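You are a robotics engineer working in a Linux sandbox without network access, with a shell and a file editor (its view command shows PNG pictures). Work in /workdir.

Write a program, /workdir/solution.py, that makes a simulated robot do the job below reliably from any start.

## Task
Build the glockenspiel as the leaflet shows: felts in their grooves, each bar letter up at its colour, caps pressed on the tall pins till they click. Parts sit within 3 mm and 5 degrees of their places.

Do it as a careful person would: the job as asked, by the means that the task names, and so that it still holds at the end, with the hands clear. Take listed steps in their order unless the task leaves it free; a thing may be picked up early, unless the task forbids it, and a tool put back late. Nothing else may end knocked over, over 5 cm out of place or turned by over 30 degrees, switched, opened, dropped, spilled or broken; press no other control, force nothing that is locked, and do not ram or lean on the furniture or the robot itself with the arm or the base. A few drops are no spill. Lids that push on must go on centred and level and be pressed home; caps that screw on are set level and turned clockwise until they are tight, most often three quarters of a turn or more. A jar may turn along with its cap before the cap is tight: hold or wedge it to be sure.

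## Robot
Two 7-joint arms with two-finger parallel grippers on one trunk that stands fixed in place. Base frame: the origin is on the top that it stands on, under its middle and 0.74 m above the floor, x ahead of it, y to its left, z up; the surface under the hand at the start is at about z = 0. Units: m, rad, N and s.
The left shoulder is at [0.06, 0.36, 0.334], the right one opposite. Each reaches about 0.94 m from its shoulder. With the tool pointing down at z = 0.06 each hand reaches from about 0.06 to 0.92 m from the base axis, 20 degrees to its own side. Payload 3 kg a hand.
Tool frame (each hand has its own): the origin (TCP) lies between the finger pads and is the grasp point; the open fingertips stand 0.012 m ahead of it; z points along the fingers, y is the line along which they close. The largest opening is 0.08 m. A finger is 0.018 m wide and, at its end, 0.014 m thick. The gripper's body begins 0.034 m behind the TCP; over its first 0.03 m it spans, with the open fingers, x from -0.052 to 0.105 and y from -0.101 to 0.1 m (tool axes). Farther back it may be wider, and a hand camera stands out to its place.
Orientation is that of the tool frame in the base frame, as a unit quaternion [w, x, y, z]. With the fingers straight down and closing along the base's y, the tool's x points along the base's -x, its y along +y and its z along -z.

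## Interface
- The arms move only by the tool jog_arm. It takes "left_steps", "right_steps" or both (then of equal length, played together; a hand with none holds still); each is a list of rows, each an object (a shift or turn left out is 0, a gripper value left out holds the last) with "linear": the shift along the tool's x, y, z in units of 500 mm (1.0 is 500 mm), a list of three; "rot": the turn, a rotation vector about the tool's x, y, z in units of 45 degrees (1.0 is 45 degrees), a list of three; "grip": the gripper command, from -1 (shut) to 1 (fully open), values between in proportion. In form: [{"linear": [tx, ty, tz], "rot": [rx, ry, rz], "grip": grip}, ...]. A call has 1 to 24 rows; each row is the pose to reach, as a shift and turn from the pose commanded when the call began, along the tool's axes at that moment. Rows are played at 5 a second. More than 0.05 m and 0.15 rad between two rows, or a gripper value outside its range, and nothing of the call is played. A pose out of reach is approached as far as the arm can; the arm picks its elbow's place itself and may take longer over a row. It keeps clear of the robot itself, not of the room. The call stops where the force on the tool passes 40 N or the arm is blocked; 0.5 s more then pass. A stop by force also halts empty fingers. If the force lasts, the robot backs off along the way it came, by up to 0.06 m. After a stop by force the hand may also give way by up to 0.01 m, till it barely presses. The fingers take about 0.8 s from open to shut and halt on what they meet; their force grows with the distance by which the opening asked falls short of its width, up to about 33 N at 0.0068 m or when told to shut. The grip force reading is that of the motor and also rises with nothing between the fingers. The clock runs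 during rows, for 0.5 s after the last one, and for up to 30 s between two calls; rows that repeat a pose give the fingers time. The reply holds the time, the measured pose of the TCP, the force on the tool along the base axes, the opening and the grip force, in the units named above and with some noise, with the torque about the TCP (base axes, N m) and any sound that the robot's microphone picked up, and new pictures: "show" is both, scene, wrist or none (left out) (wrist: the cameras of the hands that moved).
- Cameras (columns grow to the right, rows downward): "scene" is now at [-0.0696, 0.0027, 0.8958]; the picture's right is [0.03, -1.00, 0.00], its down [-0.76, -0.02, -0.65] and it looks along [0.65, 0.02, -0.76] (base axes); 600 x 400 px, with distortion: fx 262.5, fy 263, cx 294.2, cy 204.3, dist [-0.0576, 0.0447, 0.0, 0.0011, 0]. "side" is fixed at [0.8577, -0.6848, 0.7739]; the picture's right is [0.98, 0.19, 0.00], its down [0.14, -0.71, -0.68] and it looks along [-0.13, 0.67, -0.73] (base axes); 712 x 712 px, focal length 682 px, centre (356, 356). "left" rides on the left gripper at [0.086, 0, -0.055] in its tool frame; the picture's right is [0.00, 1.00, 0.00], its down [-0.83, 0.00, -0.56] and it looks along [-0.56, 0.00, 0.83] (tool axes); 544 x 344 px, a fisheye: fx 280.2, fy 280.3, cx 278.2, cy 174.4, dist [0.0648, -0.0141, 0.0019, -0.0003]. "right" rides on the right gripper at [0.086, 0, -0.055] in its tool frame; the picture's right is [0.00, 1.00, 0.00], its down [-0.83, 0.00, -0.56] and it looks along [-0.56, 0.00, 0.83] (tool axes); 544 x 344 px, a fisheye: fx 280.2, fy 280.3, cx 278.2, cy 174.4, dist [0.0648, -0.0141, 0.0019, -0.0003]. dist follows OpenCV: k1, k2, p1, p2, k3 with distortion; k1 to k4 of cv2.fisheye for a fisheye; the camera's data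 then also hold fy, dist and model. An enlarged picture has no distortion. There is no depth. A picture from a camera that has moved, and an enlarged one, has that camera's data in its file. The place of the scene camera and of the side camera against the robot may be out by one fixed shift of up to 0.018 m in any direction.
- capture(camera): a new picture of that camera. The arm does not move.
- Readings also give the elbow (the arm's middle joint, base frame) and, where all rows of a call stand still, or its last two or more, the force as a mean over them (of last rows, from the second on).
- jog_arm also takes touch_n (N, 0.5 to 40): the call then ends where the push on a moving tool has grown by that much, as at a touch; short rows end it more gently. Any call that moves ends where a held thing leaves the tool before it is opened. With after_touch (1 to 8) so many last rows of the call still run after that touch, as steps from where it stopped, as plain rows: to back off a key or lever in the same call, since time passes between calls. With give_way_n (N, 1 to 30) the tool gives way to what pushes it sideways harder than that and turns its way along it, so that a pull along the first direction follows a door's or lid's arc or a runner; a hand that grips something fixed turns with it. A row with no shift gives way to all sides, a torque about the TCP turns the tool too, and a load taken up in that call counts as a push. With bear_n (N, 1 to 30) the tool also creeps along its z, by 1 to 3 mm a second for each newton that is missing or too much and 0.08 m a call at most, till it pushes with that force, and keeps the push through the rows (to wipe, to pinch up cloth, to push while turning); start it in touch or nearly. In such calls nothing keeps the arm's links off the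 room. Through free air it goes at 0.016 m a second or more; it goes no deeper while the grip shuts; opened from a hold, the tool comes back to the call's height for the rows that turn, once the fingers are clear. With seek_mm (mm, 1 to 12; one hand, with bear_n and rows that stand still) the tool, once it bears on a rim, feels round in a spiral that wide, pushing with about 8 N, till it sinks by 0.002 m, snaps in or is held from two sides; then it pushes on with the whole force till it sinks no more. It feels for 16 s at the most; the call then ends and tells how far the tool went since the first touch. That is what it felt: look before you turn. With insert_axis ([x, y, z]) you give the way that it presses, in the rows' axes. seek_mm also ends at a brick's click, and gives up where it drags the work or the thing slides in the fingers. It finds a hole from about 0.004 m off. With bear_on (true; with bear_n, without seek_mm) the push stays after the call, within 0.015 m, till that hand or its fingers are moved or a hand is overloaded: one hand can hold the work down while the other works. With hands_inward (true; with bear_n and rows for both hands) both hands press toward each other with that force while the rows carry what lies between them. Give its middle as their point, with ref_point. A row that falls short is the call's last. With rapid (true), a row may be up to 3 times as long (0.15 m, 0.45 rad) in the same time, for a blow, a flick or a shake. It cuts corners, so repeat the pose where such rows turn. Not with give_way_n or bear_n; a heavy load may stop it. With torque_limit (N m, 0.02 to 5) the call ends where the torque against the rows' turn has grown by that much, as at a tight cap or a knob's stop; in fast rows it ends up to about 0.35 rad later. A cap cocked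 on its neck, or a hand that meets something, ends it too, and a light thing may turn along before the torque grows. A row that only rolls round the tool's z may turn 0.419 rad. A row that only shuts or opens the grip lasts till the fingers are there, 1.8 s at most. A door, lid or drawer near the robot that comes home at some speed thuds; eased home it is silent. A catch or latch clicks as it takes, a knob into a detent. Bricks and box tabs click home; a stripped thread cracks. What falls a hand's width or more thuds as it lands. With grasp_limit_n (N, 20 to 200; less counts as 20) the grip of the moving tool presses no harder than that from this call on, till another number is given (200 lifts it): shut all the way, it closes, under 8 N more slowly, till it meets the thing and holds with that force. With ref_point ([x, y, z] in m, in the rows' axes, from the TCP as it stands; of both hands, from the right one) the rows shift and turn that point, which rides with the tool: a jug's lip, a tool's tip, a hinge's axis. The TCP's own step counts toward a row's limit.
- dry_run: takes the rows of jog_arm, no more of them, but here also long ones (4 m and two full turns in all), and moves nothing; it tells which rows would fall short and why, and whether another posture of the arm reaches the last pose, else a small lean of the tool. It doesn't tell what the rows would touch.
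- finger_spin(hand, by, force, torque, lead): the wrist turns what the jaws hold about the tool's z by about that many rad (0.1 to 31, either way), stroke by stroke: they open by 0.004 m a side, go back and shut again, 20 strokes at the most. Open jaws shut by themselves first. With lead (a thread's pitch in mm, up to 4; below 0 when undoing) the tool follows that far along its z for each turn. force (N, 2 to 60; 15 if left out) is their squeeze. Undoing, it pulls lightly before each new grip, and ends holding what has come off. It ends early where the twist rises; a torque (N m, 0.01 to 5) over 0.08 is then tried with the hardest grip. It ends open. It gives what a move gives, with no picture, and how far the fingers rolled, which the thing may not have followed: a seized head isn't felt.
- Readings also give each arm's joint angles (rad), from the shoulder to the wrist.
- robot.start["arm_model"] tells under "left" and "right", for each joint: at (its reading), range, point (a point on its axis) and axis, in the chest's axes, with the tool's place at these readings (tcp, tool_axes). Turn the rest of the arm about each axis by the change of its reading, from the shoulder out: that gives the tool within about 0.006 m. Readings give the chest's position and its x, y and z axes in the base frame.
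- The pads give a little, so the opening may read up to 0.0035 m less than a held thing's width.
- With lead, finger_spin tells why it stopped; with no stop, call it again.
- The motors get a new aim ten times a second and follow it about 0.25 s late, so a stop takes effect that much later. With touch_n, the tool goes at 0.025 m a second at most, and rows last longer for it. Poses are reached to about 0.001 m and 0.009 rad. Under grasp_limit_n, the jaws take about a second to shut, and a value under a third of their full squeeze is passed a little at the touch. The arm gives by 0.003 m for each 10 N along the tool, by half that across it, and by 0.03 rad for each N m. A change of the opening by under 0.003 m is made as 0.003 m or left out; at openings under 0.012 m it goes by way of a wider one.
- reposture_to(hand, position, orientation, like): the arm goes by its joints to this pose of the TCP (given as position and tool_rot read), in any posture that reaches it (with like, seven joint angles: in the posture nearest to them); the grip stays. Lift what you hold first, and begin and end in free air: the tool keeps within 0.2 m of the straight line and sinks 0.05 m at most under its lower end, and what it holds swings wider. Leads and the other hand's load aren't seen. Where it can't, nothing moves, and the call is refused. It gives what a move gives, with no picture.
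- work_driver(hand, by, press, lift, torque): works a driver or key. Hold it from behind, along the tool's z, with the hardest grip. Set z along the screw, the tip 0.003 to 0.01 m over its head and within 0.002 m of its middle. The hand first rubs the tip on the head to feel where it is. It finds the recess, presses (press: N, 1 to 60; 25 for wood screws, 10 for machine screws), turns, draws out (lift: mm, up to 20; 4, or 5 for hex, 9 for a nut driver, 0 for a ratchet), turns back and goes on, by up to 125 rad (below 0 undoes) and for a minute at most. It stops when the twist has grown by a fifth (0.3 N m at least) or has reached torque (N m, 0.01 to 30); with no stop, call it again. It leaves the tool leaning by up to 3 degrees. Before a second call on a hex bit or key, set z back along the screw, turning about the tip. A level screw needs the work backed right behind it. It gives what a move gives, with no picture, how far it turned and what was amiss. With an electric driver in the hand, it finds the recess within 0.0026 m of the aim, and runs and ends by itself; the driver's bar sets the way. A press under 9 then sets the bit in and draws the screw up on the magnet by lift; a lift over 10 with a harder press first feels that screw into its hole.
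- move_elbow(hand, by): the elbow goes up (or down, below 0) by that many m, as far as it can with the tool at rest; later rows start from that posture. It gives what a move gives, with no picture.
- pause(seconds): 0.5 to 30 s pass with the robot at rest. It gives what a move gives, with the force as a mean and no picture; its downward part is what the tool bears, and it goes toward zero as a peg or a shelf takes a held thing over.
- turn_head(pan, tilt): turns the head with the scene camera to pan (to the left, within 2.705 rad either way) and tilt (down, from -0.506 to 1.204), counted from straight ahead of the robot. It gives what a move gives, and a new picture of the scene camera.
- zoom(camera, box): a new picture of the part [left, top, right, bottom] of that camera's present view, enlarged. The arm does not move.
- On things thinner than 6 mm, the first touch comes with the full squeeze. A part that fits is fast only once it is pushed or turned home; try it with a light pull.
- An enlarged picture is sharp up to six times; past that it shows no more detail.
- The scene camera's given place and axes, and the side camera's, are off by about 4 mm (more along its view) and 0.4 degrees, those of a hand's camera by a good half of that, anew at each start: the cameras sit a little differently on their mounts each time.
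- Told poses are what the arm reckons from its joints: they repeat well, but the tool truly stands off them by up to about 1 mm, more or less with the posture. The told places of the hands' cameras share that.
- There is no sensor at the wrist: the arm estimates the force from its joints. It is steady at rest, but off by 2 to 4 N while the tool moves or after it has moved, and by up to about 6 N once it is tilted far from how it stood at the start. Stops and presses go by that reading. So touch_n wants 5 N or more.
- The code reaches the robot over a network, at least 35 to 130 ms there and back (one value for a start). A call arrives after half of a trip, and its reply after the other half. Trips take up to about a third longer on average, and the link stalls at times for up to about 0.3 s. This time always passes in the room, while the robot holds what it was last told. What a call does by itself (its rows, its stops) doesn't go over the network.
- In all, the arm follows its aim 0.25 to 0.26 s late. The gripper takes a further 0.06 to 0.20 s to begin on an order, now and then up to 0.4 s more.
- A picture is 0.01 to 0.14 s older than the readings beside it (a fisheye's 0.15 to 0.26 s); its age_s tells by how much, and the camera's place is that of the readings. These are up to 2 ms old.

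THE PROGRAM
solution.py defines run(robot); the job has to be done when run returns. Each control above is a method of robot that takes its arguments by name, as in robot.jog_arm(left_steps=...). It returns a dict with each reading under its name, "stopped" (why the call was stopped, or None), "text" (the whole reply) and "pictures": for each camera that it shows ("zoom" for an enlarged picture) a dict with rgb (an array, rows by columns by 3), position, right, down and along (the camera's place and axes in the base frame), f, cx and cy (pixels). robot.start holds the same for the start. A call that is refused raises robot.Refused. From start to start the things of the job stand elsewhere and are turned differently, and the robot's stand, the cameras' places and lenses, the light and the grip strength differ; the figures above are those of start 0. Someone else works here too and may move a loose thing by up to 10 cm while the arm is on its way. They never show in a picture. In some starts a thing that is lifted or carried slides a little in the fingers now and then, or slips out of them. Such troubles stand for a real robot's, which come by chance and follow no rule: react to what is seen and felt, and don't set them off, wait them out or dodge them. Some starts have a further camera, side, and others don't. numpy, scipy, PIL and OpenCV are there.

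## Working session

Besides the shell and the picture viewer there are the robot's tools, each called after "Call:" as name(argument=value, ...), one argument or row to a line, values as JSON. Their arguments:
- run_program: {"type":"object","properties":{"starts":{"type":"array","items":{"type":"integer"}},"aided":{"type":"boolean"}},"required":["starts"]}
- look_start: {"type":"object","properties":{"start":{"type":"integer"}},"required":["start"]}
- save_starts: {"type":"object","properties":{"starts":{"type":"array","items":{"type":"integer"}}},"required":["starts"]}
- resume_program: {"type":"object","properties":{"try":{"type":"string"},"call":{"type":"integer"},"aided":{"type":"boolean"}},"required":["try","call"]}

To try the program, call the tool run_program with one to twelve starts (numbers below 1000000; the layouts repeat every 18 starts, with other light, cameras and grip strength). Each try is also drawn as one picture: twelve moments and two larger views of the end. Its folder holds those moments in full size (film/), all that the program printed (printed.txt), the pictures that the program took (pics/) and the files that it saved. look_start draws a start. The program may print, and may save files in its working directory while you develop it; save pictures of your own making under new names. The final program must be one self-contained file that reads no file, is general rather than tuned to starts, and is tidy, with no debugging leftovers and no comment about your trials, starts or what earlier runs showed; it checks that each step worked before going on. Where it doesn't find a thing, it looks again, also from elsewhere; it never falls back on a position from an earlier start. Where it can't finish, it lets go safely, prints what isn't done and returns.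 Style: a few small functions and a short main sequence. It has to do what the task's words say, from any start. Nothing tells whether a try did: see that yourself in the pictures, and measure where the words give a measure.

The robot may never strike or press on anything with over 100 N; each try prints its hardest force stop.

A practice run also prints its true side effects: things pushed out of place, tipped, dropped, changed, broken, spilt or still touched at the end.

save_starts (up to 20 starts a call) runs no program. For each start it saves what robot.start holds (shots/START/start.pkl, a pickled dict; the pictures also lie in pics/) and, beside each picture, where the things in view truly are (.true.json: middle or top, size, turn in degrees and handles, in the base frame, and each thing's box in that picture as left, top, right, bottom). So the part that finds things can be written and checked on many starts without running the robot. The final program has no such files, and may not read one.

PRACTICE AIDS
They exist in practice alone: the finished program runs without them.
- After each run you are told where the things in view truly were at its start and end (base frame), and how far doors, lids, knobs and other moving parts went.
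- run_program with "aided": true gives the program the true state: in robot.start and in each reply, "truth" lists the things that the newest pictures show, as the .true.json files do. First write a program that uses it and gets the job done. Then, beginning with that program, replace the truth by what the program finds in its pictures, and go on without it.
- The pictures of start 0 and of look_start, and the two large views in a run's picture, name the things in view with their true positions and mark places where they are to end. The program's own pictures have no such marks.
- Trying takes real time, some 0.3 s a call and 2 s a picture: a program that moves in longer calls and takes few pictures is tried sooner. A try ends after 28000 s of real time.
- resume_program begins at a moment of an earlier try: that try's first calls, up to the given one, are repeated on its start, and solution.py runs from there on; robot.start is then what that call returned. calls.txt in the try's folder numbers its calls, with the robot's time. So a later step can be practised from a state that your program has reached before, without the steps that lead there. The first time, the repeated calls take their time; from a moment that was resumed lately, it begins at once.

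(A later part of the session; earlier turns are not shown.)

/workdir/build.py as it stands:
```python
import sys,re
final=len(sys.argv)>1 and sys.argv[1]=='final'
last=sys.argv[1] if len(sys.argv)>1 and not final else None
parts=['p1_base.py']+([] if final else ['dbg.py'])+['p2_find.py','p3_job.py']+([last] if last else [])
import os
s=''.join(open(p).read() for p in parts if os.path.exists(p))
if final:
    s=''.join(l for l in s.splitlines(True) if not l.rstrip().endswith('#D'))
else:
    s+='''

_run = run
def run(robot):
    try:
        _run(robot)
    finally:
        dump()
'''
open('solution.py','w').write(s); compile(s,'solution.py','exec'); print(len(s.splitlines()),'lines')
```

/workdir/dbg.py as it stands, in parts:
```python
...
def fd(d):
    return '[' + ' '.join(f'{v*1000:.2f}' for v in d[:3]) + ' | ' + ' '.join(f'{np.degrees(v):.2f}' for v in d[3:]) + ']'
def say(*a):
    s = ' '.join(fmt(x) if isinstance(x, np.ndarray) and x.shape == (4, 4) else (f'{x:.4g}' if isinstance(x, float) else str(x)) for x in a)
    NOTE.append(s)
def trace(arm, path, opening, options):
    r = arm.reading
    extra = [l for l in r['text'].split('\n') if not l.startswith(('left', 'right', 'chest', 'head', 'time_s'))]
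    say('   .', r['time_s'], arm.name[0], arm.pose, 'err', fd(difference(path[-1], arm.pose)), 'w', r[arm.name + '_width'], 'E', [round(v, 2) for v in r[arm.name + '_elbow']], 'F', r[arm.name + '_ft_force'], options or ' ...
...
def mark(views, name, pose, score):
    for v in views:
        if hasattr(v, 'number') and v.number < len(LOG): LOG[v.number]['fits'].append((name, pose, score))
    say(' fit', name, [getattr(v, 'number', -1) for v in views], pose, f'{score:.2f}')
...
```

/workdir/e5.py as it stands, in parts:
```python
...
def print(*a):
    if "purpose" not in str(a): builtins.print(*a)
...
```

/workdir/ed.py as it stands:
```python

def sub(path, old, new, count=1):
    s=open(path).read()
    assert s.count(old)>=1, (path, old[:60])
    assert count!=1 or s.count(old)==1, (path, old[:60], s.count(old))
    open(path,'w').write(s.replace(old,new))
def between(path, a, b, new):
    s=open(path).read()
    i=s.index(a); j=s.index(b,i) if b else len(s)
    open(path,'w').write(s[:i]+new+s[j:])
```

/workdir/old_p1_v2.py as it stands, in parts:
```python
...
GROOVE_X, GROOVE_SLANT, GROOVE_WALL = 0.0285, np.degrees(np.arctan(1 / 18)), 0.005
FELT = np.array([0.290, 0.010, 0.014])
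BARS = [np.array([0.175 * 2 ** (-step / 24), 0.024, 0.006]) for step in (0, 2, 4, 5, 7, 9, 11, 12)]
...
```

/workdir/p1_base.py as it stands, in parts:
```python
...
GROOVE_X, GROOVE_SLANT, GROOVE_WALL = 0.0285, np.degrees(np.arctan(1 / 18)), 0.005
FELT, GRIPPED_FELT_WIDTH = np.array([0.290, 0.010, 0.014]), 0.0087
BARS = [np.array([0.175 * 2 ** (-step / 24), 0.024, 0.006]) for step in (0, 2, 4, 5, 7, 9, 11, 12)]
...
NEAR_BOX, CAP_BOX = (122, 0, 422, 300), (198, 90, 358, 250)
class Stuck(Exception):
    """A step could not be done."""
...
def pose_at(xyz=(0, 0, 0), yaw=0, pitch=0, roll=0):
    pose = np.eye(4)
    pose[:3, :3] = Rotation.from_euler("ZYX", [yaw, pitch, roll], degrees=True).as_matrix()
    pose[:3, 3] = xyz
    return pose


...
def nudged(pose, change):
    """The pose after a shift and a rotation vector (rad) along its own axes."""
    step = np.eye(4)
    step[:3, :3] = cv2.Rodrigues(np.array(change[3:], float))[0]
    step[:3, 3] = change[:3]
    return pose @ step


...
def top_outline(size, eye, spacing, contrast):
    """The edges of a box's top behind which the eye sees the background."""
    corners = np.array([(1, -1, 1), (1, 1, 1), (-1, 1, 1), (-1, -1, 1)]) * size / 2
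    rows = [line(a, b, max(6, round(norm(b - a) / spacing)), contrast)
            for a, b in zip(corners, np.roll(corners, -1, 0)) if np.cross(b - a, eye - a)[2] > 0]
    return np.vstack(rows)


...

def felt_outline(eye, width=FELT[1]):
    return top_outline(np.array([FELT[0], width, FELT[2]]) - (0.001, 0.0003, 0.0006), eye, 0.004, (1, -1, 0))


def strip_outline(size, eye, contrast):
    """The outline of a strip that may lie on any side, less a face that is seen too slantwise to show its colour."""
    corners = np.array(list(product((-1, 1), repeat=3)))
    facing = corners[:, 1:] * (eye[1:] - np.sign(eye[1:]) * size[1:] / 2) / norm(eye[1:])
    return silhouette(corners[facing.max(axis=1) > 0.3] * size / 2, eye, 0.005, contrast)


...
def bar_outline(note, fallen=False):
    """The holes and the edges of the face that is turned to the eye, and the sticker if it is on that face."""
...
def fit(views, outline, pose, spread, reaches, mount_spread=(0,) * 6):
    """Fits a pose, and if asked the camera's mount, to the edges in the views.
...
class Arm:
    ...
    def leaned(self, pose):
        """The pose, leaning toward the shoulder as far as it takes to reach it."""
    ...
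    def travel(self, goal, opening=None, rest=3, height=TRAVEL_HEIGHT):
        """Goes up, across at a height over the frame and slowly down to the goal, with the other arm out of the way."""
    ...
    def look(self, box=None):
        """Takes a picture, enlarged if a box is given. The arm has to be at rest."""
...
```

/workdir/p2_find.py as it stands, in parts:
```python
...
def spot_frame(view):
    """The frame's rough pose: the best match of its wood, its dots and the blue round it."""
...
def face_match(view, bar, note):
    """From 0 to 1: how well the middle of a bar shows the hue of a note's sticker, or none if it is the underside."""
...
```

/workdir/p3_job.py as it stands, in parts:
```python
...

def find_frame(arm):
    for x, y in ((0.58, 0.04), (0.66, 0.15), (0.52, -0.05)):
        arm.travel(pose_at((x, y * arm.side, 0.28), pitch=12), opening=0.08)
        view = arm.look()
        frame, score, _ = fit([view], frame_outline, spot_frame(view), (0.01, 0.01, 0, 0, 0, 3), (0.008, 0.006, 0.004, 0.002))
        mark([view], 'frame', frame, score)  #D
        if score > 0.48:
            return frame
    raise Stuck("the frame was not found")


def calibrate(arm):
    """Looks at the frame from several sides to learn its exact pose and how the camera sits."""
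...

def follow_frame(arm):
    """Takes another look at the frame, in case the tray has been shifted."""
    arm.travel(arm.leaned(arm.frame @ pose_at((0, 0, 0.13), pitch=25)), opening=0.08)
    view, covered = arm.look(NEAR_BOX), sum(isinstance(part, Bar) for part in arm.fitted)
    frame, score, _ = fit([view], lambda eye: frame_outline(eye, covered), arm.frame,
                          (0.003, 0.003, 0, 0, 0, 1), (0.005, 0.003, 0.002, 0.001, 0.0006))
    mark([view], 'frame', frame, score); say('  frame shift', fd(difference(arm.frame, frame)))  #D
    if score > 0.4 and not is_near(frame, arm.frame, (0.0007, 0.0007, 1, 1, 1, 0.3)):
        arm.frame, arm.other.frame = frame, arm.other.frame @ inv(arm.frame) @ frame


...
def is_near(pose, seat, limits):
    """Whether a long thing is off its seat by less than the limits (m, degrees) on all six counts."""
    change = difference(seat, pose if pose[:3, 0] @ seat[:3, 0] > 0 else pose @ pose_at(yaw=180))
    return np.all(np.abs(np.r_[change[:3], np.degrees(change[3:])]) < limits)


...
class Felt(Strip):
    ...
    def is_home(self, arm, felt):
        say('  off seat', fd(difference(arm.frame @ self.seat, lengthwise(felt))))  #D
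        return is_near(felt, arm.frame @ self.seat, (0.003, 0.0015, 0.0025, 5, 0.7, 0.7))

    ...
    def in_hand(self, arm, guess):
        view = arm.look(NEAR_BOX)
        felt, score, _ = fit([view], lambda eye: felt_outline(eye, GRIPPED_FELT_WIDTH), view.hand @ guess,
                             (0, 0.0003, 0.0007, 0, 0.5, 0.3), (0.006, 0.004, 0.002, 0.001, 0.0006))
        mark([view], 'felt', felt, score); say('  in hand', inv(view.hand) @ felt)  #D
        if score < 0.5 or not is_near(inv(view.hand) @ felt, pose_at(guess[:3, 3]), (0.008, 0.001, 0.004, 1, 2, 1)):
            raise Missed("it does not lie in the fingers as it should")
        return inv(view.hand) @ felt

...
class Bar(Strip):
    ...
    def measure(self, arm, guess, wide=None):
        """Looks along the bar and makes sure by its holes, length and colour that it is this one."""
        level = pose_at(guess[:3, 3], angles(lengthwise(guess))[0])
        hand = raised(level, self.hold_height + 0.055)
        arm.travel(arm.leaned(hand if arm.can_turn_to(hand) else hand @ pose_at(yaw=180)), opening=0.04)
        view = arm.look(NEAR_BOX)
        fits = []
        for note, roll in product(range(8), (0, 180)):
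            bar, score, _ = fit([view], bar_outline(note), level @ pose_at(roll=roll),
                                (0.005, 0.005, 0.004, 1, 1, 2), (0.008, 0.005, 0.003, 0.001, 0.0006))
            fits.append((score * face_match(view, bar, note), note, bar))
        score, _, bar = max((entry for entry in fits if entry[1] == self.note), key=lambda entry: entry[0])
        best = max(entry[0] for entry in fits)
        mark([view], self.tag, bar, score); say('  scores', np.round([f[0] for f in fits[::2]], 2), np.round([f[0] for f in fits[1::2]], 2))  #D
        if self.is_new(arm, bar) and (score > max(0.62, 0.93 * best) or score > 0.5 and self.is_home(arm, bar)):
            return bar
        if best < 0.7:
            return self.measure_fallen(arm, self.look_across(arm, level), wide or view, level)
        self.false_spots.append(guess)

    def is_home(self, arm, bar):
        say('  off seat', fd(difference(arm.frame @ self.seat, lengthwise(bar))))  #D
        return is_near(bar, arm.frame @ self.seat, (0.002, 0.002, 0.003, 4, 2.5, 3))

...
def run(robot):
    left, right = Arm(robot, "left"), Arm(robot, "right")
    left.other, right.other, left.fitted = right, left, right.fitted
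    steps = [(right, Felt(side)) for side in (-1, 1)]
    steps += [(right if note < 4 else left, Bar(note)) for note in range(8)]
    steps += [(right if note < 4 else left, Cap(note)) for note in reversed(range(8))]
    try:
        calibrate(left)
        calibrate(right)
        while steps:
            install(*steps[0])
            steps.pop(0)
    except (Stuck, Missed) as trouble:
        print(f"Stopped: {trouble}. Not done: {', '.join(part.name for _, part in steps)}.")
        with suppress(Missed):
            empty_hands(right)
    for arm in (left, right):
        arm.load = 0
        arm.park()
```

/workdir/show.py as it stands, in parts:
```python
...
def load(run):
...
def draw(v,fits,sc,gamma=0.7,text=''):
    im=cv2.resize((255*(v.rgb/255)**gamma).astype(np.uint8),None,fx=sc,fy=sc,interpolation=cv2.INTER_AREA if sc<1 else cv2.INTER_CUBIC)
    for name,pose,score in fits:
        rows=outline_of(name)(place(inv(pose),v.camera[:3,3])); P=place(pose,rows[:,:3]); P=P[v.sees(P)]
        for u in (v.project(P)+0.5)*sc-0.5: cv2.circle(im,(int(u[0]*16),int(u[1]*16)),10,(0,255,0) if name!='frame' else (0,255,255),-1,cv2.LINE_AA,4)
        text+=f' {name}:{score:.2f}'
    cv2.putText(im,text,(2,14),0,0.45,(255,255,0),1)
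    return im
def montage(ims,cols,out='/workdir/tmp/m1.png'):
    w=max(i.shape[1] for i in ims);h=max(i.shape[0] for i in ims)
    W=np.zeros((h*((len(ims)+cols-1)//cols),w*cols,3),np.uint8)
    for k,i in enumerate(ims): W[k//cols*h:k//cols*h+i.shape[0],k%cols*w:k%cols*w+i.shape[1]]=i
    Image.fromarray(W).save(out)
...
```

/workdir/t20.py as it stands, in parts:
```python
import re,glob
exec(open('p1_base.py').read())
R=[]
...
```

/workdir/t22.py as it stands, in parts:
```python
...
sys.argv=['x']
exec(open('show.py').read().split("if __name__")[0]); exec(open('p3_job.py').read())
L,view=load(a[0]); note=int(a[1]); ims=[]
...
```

View /workdir/tmp/m1.png

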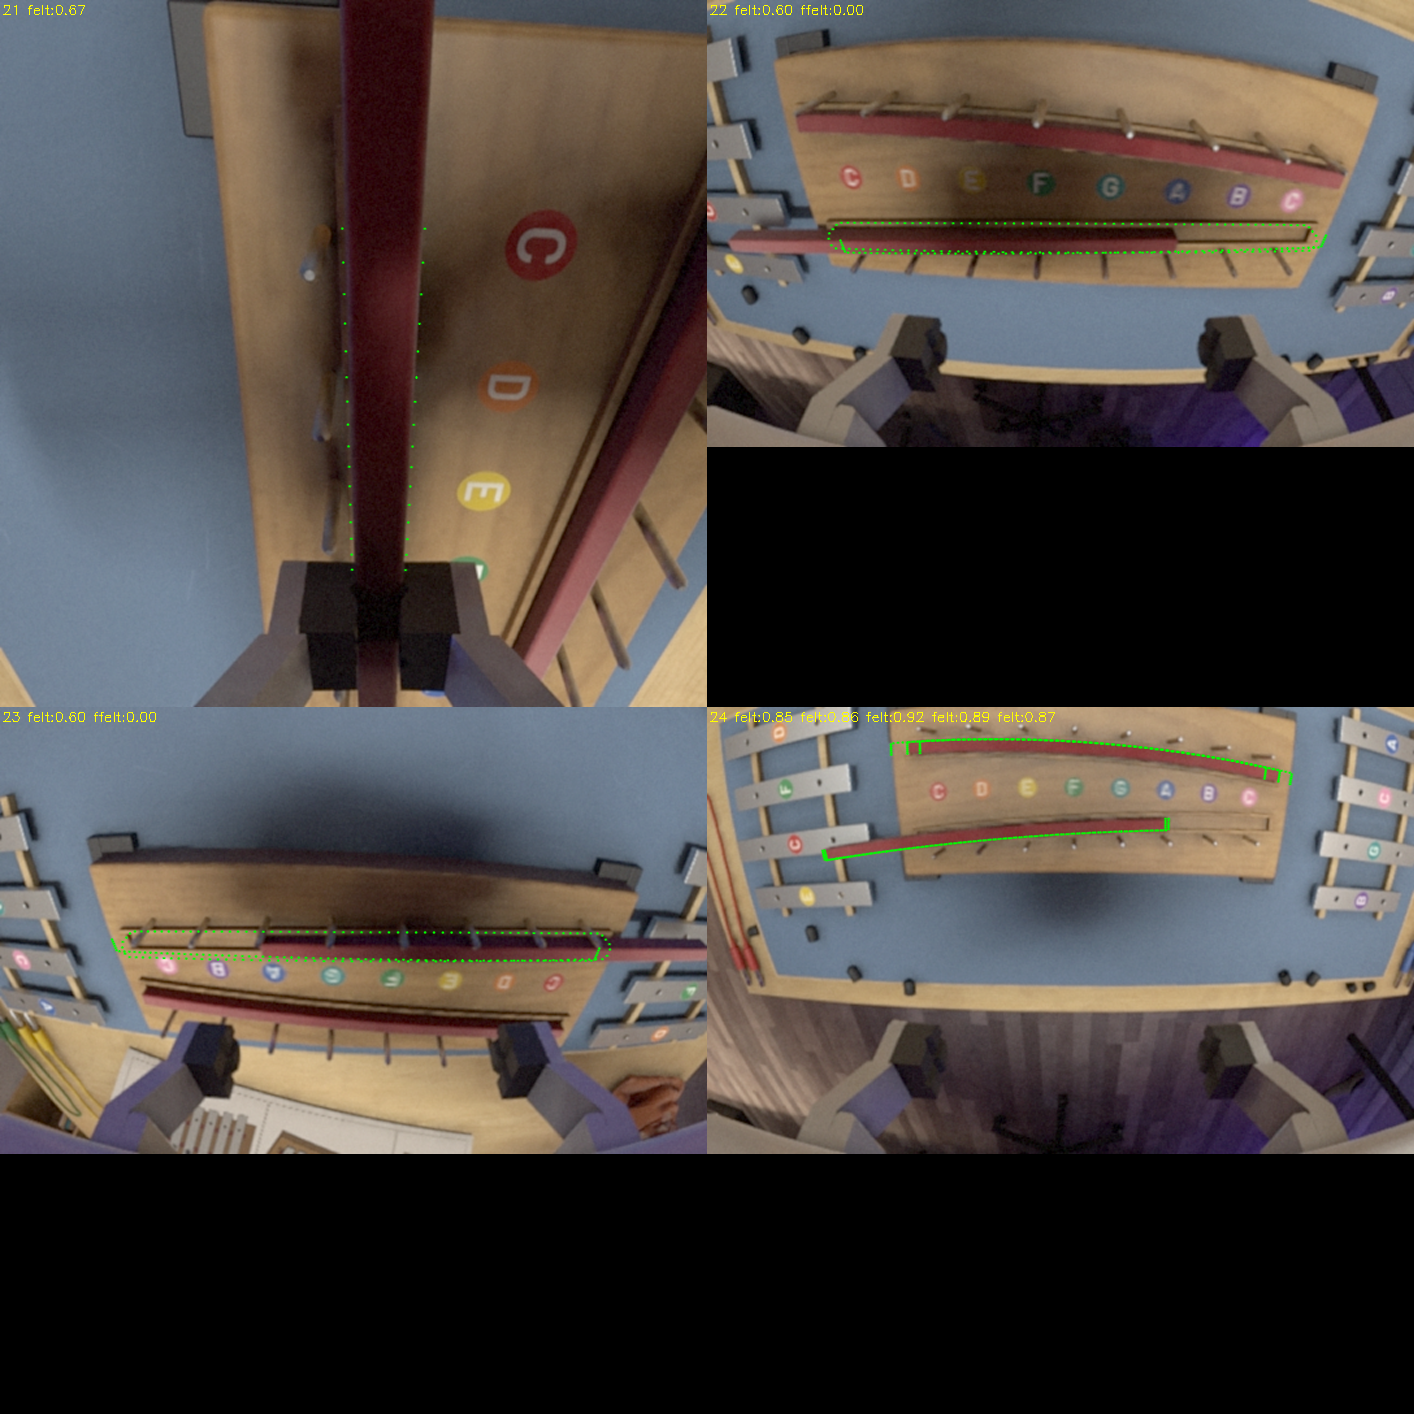

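```bash
cd /workdir && cp p1_base.py old_p1_v4.py && cp p2_find.py old_p2_v4.py && cp p3_job.py old_p3_v4.py && python3 - <<'EOF'
from ed import *
sub('p1_base.py','FELT, GRIPPED_FELT_WIDTH = np.array([0.290, 0.010, 0.014]), 0.0087','FELT = np.array([0.290, 0.010, 0.014])')
between('p1_base.py','def felt_outline','def strip_outline','''def felt_outline(eye):
    """A felt's edges are rounded, so from the side its top looks lower than it is."""
    return top_outline(FELT - (0.001, 0.0003, 0.0044), eye, 0.004, (1, -1, 0))


def held_felt_outline(eye):
    """From above it looks narrower instead."""
    return top_outline(FELT - (0.001, 0.0021, 0.0006), eye, 0.004, (1, -1, 0))


''')
sub('p3_job.py','lambda eye: felt_outline(eye, GRIPPED_FELT_WIDTH)','held_felt_outline')
sub('p3_job.py','is_near(inv(view.hand) @ felt, pose_at(guess[:3, 3]), (0.008, 0.001, 0.004, 1, 2, 1))','is_near(felt, view.hand @ guess, (0.008, 0.001, 0.004, 1, 1.5, 1))')
between('p3_job.py','def find_frame','def follow_frame','''def measure_frame(arm, frame):
    """Looks at the frame from several sides to learn its exact pose and how the camera sits. False if it isn't there."""
    views = []
    for x, y, z, yaw, pitch in ((0, 0, 0.13, 0, 25), (0, -0.03, 0.09, -90, 0), (0, 0.03, 0.09, 90, 0),
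                                (0.02, -0.08, 0.09, 0, 0), (0.02, 0.08, 0.09, 0, 0)):
        arm.travel(arm.leaned(frame @ pose_at((x, y * arm.side, z), yaw * arm.side, pitch)))
        views.append(arm.look(NEAR_BOX))
    frame, score, change = fit(views, frame_outline, frame, (0.005, 0.005, 0.0005, 0, 0, 2),
                               (0.005, 0.005, 0.003, 0.002, 0.001, 0.0006), (0.003,) * 3 + (0.4,) * 3)
    mark(views, 'frame', frame, score); say('mount', fd(change))  #D
    if score > 0.4:
        arm.frame, arm.mount = frame, nudged(arm.mount, change)
    return score > 0.4


def find_frame(arm):
    for x, y in ((0.58, 0.04), (0.66, 0.15), (0.52, -0.05)):
        arm.travel(pose_at((x, y * arm.side, 0.28), pitch=12), opening=0.08)
        view = arm.look()
        frame, score, _ = fit([view], frame_outline, spot_frame(view), (0.01, 0.01, 0, 0, 0, 3), (0.008, 0.006, 0.004, 0.002))
        mark([view], 'frame', frame, score)  #D
        if score > 0.28 and measure_frame(arm, frame):
            return
    raise Stuck("the frame was not found")


''')
sub('p3_job.py','''        calibrate(left)
        calibrate(right)''','''        find_frame(left)
        find_frame(right)''')
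EOF
grep -n "calibrate" *.py | grep -v "^old_\|^solution" | head; cat e5.py | head -70
# margins of the scores that were accepted in run 020
python3 - <<'EOF'
import glob,re,collections,numpy as np
for d in sorted(glob.glob('/workdir/runs/020*')):
    L=open(d+'/trace.txt').read().split('\n'); S=collections.defaultdict(list)
    for a,b in zip(L,L[1:]):
        m=re.match(r' fit (\D+)\d? \[(.*?)\].* (\S+)$',a)
        if not m: continue
        k=m[1].strip(); s=float(m[3])
        if b.startswith('  in hand'): S[k+' hand'].append(s)
        elif b.startswith('  scores'): S['bar close'].append(s)
        elif k=='felt' and ',' in m[2]: S['felt close'].append(s)
        elif k=='cap' and b.startswith('  local'): S['cap close'].append(s)
        elif k=='cap' and ',' in m[2]: S['cap pin'].append(s)
    print(d[-2:],' | '.join(f'{k} {min(v):.2f}/{np.median(v):.2f}' for k,v in sorted(S.items())))
EOF
```

```text
e4.py:13:    calibrate(R,find_frame(R))
e5.py:36:    calibrate(left); calibrate(right)
e7.py:6:    calibrate(right); arm = right


# ---- practice only: lets go of strips on their way, to exercise the recovery
import random, builtins
def print(*a):
    if "purpose" not in str(a): builtins.print(*a)
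def inject(arm, part, rng, first):
    """Makes the next fit_in of this part begin with a drop somewhere on the carry."""
    normal = part.fit_in
    def dropping(holder, held):
        part.fit_in = normal
        seat = holder.frame @ part.seat
        if isinstance(part, Felt):
            seat, held = seat @ pose_at(yaw=90 + 90 * holder.side), lengthwise(held)
        goal = seat @ inv(held)
        z = holder.frame[2, 3] + TRAVEL_HEIGHT
        a, b = holder.coordinates(holder.pose), holder.coordinates(goal)
        u = rng.uniform(0.1, 1.0)
        c = a + u * (b - a); c[2] = z; a[2] = z
        P = lambda c: pose_at(c[:3], c[3])
        holder.go(P(a), step=0.025)
        holder.go(P(c))
        say('DROP', u, holder.pose)
        holder.load = 0
        d = c + (b - a) * 0.12; d[2] = z
        holder.go(P(d), opening=0.05, rest=2)
        raise Missed('dropped on purpose')
    part.fit_in = dropping

def run(robot):
    left, right = Arm(robot, "left"), Arm(robot, "right")
    left.other, right.other, left.fitted = right, left, right.fitted
    rng = random.Random(str(robot.start['left_position']) + 'a')
    steps = [(right, Felt(side)) for side in (-1, 1)]
    steps += [(right if note < 4 else left, Bar(note)) for note in range(8)]
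    calibrate(left); calibrate(right)
    bad = 0
    for arm, part in steps:
        inject(arm, part, rng, True)
        t = max(left.reading['time_s'], right.reading['time_s'])
        try:
            install(arm, part, 8)
            print('OK', part.name, round(max(left.reading['time_s'], right.reading['time_s']) - t))
        except Stuck as trouble:
            print('FAILED', trouble)
            bad += 1
            if isinstance(part, Felt) or bad == 2:
                break
    left.park(); right.park()
54 bar close 0.56/0.79 | bar hand 0.63/0.79 | cap close 0.63/0.88 | cap hand 0.74/0.86 | cap pin 0.64/0.73 | felt close 0.73/0.78 | felt hand 0.68/0.87
57 
60 bar close 0.55/0.78 | bar hand 0.60/0.75 | cap close 0.66/0.85 | cap hand 0.72/0.96 | cap pin 0.66/0.69 | felt close 0.80/0.82 | felt hand 0.75/0.77
61 bar close 0.61/0.81 | bar hand 0.61/0.76 | cap close 0.69/0.85 | cap hand 0.69/0.84 | cap pin 0.66/0.79 | felt close 0.60/0.79 | felt hand 0.67/0.71
62 bar close 0.53/0.79 | bar hand 0.67/0.75 | cap close 0.79/0.88 | cap hand 0.79/0.92 | cap pin 0.61/0.75 | felt close 0.87/0.89 | felt hand 0.84/0.84
63 bar close 0.51/0.82 | bar hand 0.63/0.76 | cap close 0.77/0.88 | cap hand 0.78/0.95 | cap pin 0.68/0.76 | felt close 0.77/0.81 | felt hand 0.71/0.73
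64 bar close 0.46/0.81 | bar hand 0.62/0.79 | cap close 0.74/0.88 | cap hand 0.75/0.95 | cap pin 0.63/0.71 | felt close 0.79/0.81 | felt hand 0.69/0.72
65 bar close 0.57/0.79 | bar hand 0.65/0.79 | cap close 0.67/0.88 | cap hand 0.61/0.90 | cap pin 0.61/0.69 | felt close 0.77/0.78 | felt hand 0.64/0.70
66 bar close 0.50/0.78 | bar hand 0.63/0.77 | cap close 0.74/0.86 | cap hand 0.71/0.95 | cap pin 0.64/0.72 | felt close 0.74/0.76 | felt hand 0.58/0.64
67 bar close 0.45/0.80 | bar hand 0.56/0.77 | cap close 0.74/0.89 | cap hand 0.75/0.92 | cap pin 0.68/0.73 | felt close 0.83/0.83 | felt hand 0.80/0.81
69 bar close 0.54/0.77 | bar hand 0.57/0.73 | cap close 0.67/0.86 | cap hand 0.77/0.95 | cap pin 0.65/0.72 | felt close 0.83/0.84 | felt hand 0.78/0.80
70 bar close 0.52/0.79 | bar hand 0.63/0.73 | cap close 0.67/0.85 | cap hand 0.73/0.96 | cap pin 0.64/0.68 | felt close 0.82/0.85 | felt hand 0.69/0.72
```

```bash
cd /workdir && sed -i 's/calibrate(left); calibrate(right)/find_frame(left); find_frame(right)/' e5.py && sed -i 's/calibrate(right)/find_frame(right)/' e7.py && python3 - <<'EOF'
import glob,re
for d in sorted(glob.glob('/workdir/runs/020*')):
    L=open(d+'/trace.txt').read().split('\n')
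    for i,(a,b) in enumerate(zip(L,L[1:])):
        m=re.match(r' fit (bar\d) \[(.*?)\].* (\S+)$',a)
        if m and b.startswith('  scores') and float(m[3])<0.66:
            nxt=[l for l in L[i+2:i+12] if not l.startswith(('   .','   view'))][:2]
            print(d[-2:],a[5:70],'|',' '.join(n[:60] for n in nxt))
EOF
```

```text
54 bar7 [59] (595.0 135.9 54.9 | -0.42 0.11 0.01) 0.56 |   off seat [-0.59 -0.86 -0.33 | 0.01 0.11 -0.35]   off seat [-0.59 -0.86 -0.33 | 0.01 0.11 -0.35]
60 bar7 [55] (595.3 135.3 55.3 | 0.15 -0.01 0.13) 0.55 |   off seat [-0.57 -0.47 -0.08 | 0.13 -0.01 0.05]   off seat [-0.57 -0.47 -0.08 | 0.13 -0.01 0.05]
61 bar7 [61] (594.8 135.2 54.2 | 0.39 -0.09 0.22) 0.61 |   off seat [-0.54 0.23 -0.29 | 0.22 -0.09 0.32]   off seat [-0.54 0.23 -0.29 | 0.22 -0.09 0.32]
62 bar7 [58] (596.0 135.8 55.0 | 0.12 0.34 -0.04) 0.53 |   off seat [0.07 -0.15 0.46 | -0.04 0.34 0.15]   off seat [0.07 -0.15 0.46 | -0.04 0.34 0.15]
63 bar7 [57] (596.2 136.3 54.1 | -0.65 -0.10 0.18) 0.51 |   off seat [-0.10 0.21 -0.34 | 0.18 -0.11 -0.51]   off seat [-0.10 0.21 -0.34 | 0.18 -0.11 -0.51]
64 bar5 [51] (644.8 -22.3 56.3 | -0.13 -1.57 0.01) 0.46 |  fit bar5 [52] (570.9 249.6 23.2 | 89.91 -0.05 -0.16) 0.84   scores [0.   0.   0.   0.04 0.53 0.84 0.37 0.  ] [0. 0. 0.
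64 bar7 [62] (646.0 86.0 55.1 | -0.02 0.11 0.10) 0.46 |  fit fbar7 [63, 64] (646.4 85.9 54.7 | -0.01 -0.08 -0.96) 0.   rivals [0.46 0.25 0.1  0.   0.   0.   0.22 0.79]
65 bar7 [62] (596.2 185.9 55.2 | 0.49 -0.11 -0.15) 0.57 |   off seat [-0.50 -0.41 -0.09 | -0.15 -0.11 0.44]   off seat [-0.50 -0.41 -0.09 | -0.15 -0.11 0.44]
66 bar7 [55] (594.1 183.9 54.2 | 0.36 -0.17 -0.08) 0.50 |   off seat [-0.54 -0.84 -0.49 | -0.08 -0.17 0.39]   off seat [-0.54 -0.84 -0.49 | -0.08 -0.17 0.39]
67 bar7 [57] (582.7 241.6 24.2 | 59.10 -2.30 0.28) 0.45 |  fit fbar7 [58, 59] (583.2 243.5 22.6 | 59.16 -6.72 4.00) 0.   rivals [0.42 0.25 0.11 0.   0.   0.   0.2  0.72]
67 bar7 [61] (595.9 135.9 54.6 | -0.05 -0.02 0.04) 0.48 |  fit fbar7 [62, 63] (596.3 135.9 54.4 | 0.02 0.02 -0.85) 0.7   rivals [0.46 0.25 0.1  0.   0.   0.   0.23 0.75]
69 bar7 [55] (595.2 135.0 54.7 | 0.09 -0.15 0.17) 0.54 |   off seat [-0.74 -0.47 -0.37 | 0.17 -0.15 -0.03]   off seat [-0.74 -0.47 -0.37 | 0.17 -0.15 -0.03]
70 bar7 [75] (595.1 134.8 54.9 | 0.06 -0.04 -0.05) 0.52 |   off seat [-0.58 -0.32 -0.07 | -0.05 -0.04 0.03]   off seat [-0.58 -0.32 -0.07 | -0.05 -0.04 0.03]
```

```bash
cd /workdir && cat > t25.py <<'EOF'
exec(open('show.py').read().split("if __name__")[0])
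ims=[]
for run,n in (('20_64',62),('20_66',55),('20_61',61),('20_64',51)):
    L,view=load(run); v=view(n); name,pose,s=v.info['fits'][0]; note=int(name[-1])
    p,s2,_=fit([v],bar_outline(note),pose,(0.005,0.005,0.004,1,1,2),(0.001,0.0006))
    print(run,n,round(s,2),'edge',round(s2,2),'face',round(face_match(v,pose,note),2))
    ims.append(draw(v,v.info['fits'],1.0))
montage(ims,2)
EOF
python3 t25.py; python3 tr.py 20_64 "bar A" | cut -c1-150 | head -20
```

```text
20_64 62 0.46 edge 0.68 face 0.67
20_66 55 0.5 edge 0.7 face 0.72
20_61 61 0.61 edge 0.74 face 0.83
20_64 51 0.46 edge 0.81 face 0.58
bar A
 fit bar6 [50] (737.1 248.9 23.0 | 90.13 0.00 0.00) 0.81
 fit bar6 [50] (571.3 249.0 29.9 | 89.83 0.00 0.00) 0.46
 fit bar6 [50] (656.8 -57.8 57.4 | -0.65 0.00 180.00) 0.43
 fit bar6 [50] (701.2 -153.4 61.6 | 144.06 0.00 180.00) 0.35
 fit bar7 [50] (732.9 248.8 29.7 | 90.16 0.00 0.00) 0.35
 fit bar7 [50] (732.9 248.8 29.7 | 90.15 0.00 0.00) 0.35
 fit bar7 [50] (626.5 249.0 24.8 | 90.11 0.00 0.00) 0.71
 fit bar7 [50] (626.4 -55.4 59.0 | -0.79 0.00 0.00) 0.30
 fit bar7 [50] (659.1 -58.1 57.2 | -0.74 0.00 180.00) 0.43
 fit bar7 [50] (590.4 -92.9 59.6 | 170.54 0.00 180.00) 0.31
 fit bar7 [50] (625.6 -20.5 58.3 | -0.41 0.00 0.00) 0.32
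 fit bar5 [50] (739.4 248.9 19.2 | 90.09 0.00 0.00) 0.32
 fit bar5 [50] (739.4 248.9 19.2 | 90.06 0.00 0.00) 0.32
 fit bar5 [50] (571.4 249.1 25.5 | 89.82 0.00 0.00) 0.53
 fit bar5 [50] (701.3 -153.1 62.0 | 144.24 0.00 180.00) 0.37
 fit bar5 [50] (643.9 -15.4 62.9 | -0.29 0.00 0.00) 0.57
 fit bar5 [50] (633.5 -20.4 58.4 | -0.48 0.00 180.00) 0.33
 fit bar5 [50] (710.3 -81.0 55.6 | 95.87 0.00 0.00) 0.39
 fit bar5 [50] (710.7 -81.8 55.2 | 95.79 0.00 180.00) 0.34
```

View /workdir/tmp/m1.png

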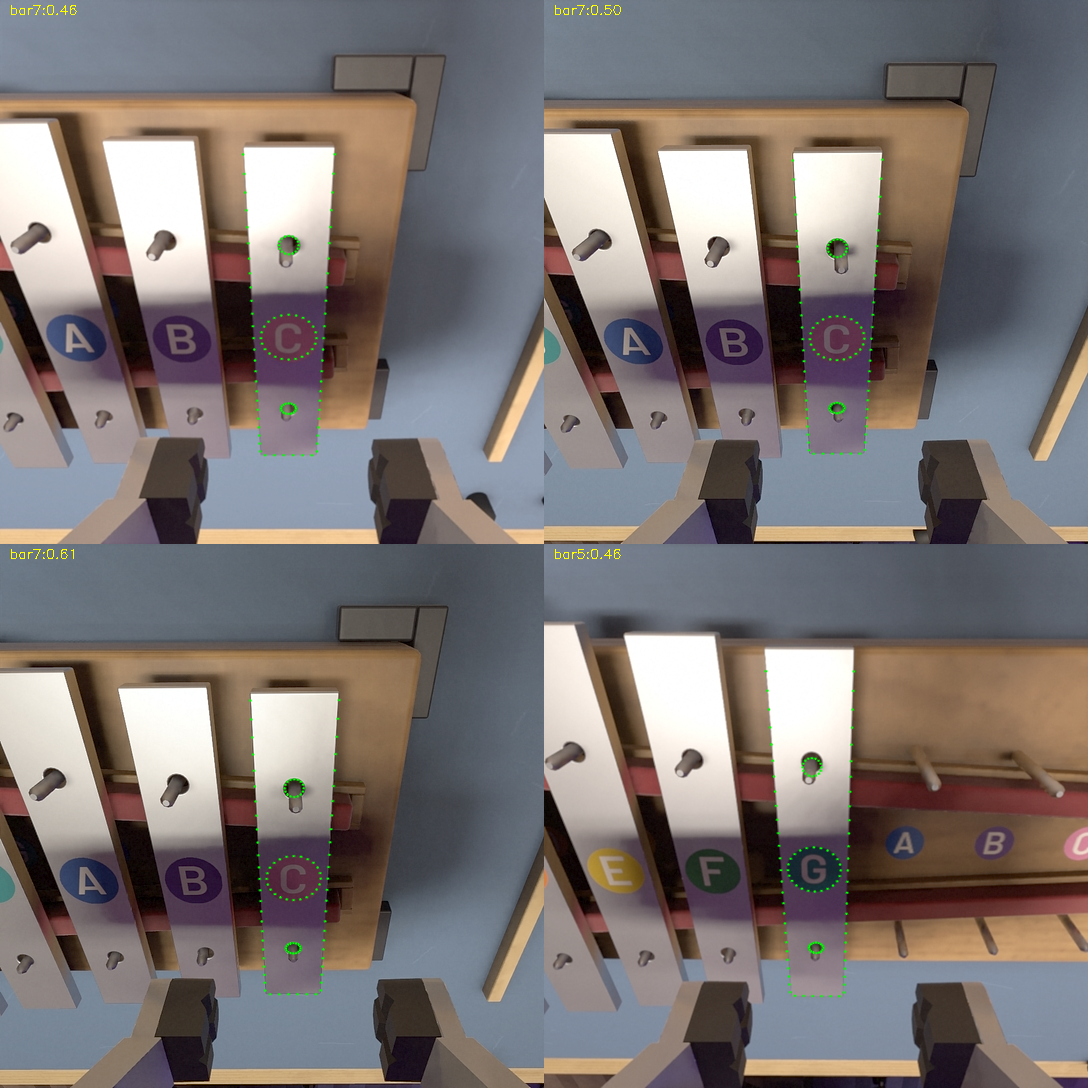

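```bash
cd /workdir && python3 - <<'EOF'
from ed import *
sub('p3_job.py','or score > 0.5 and self.is_home(arm, bar)','or score > 0.4 and self.is_home(arm, bar)')
EOF
python3 build.py
```

```text
1388 lines
```

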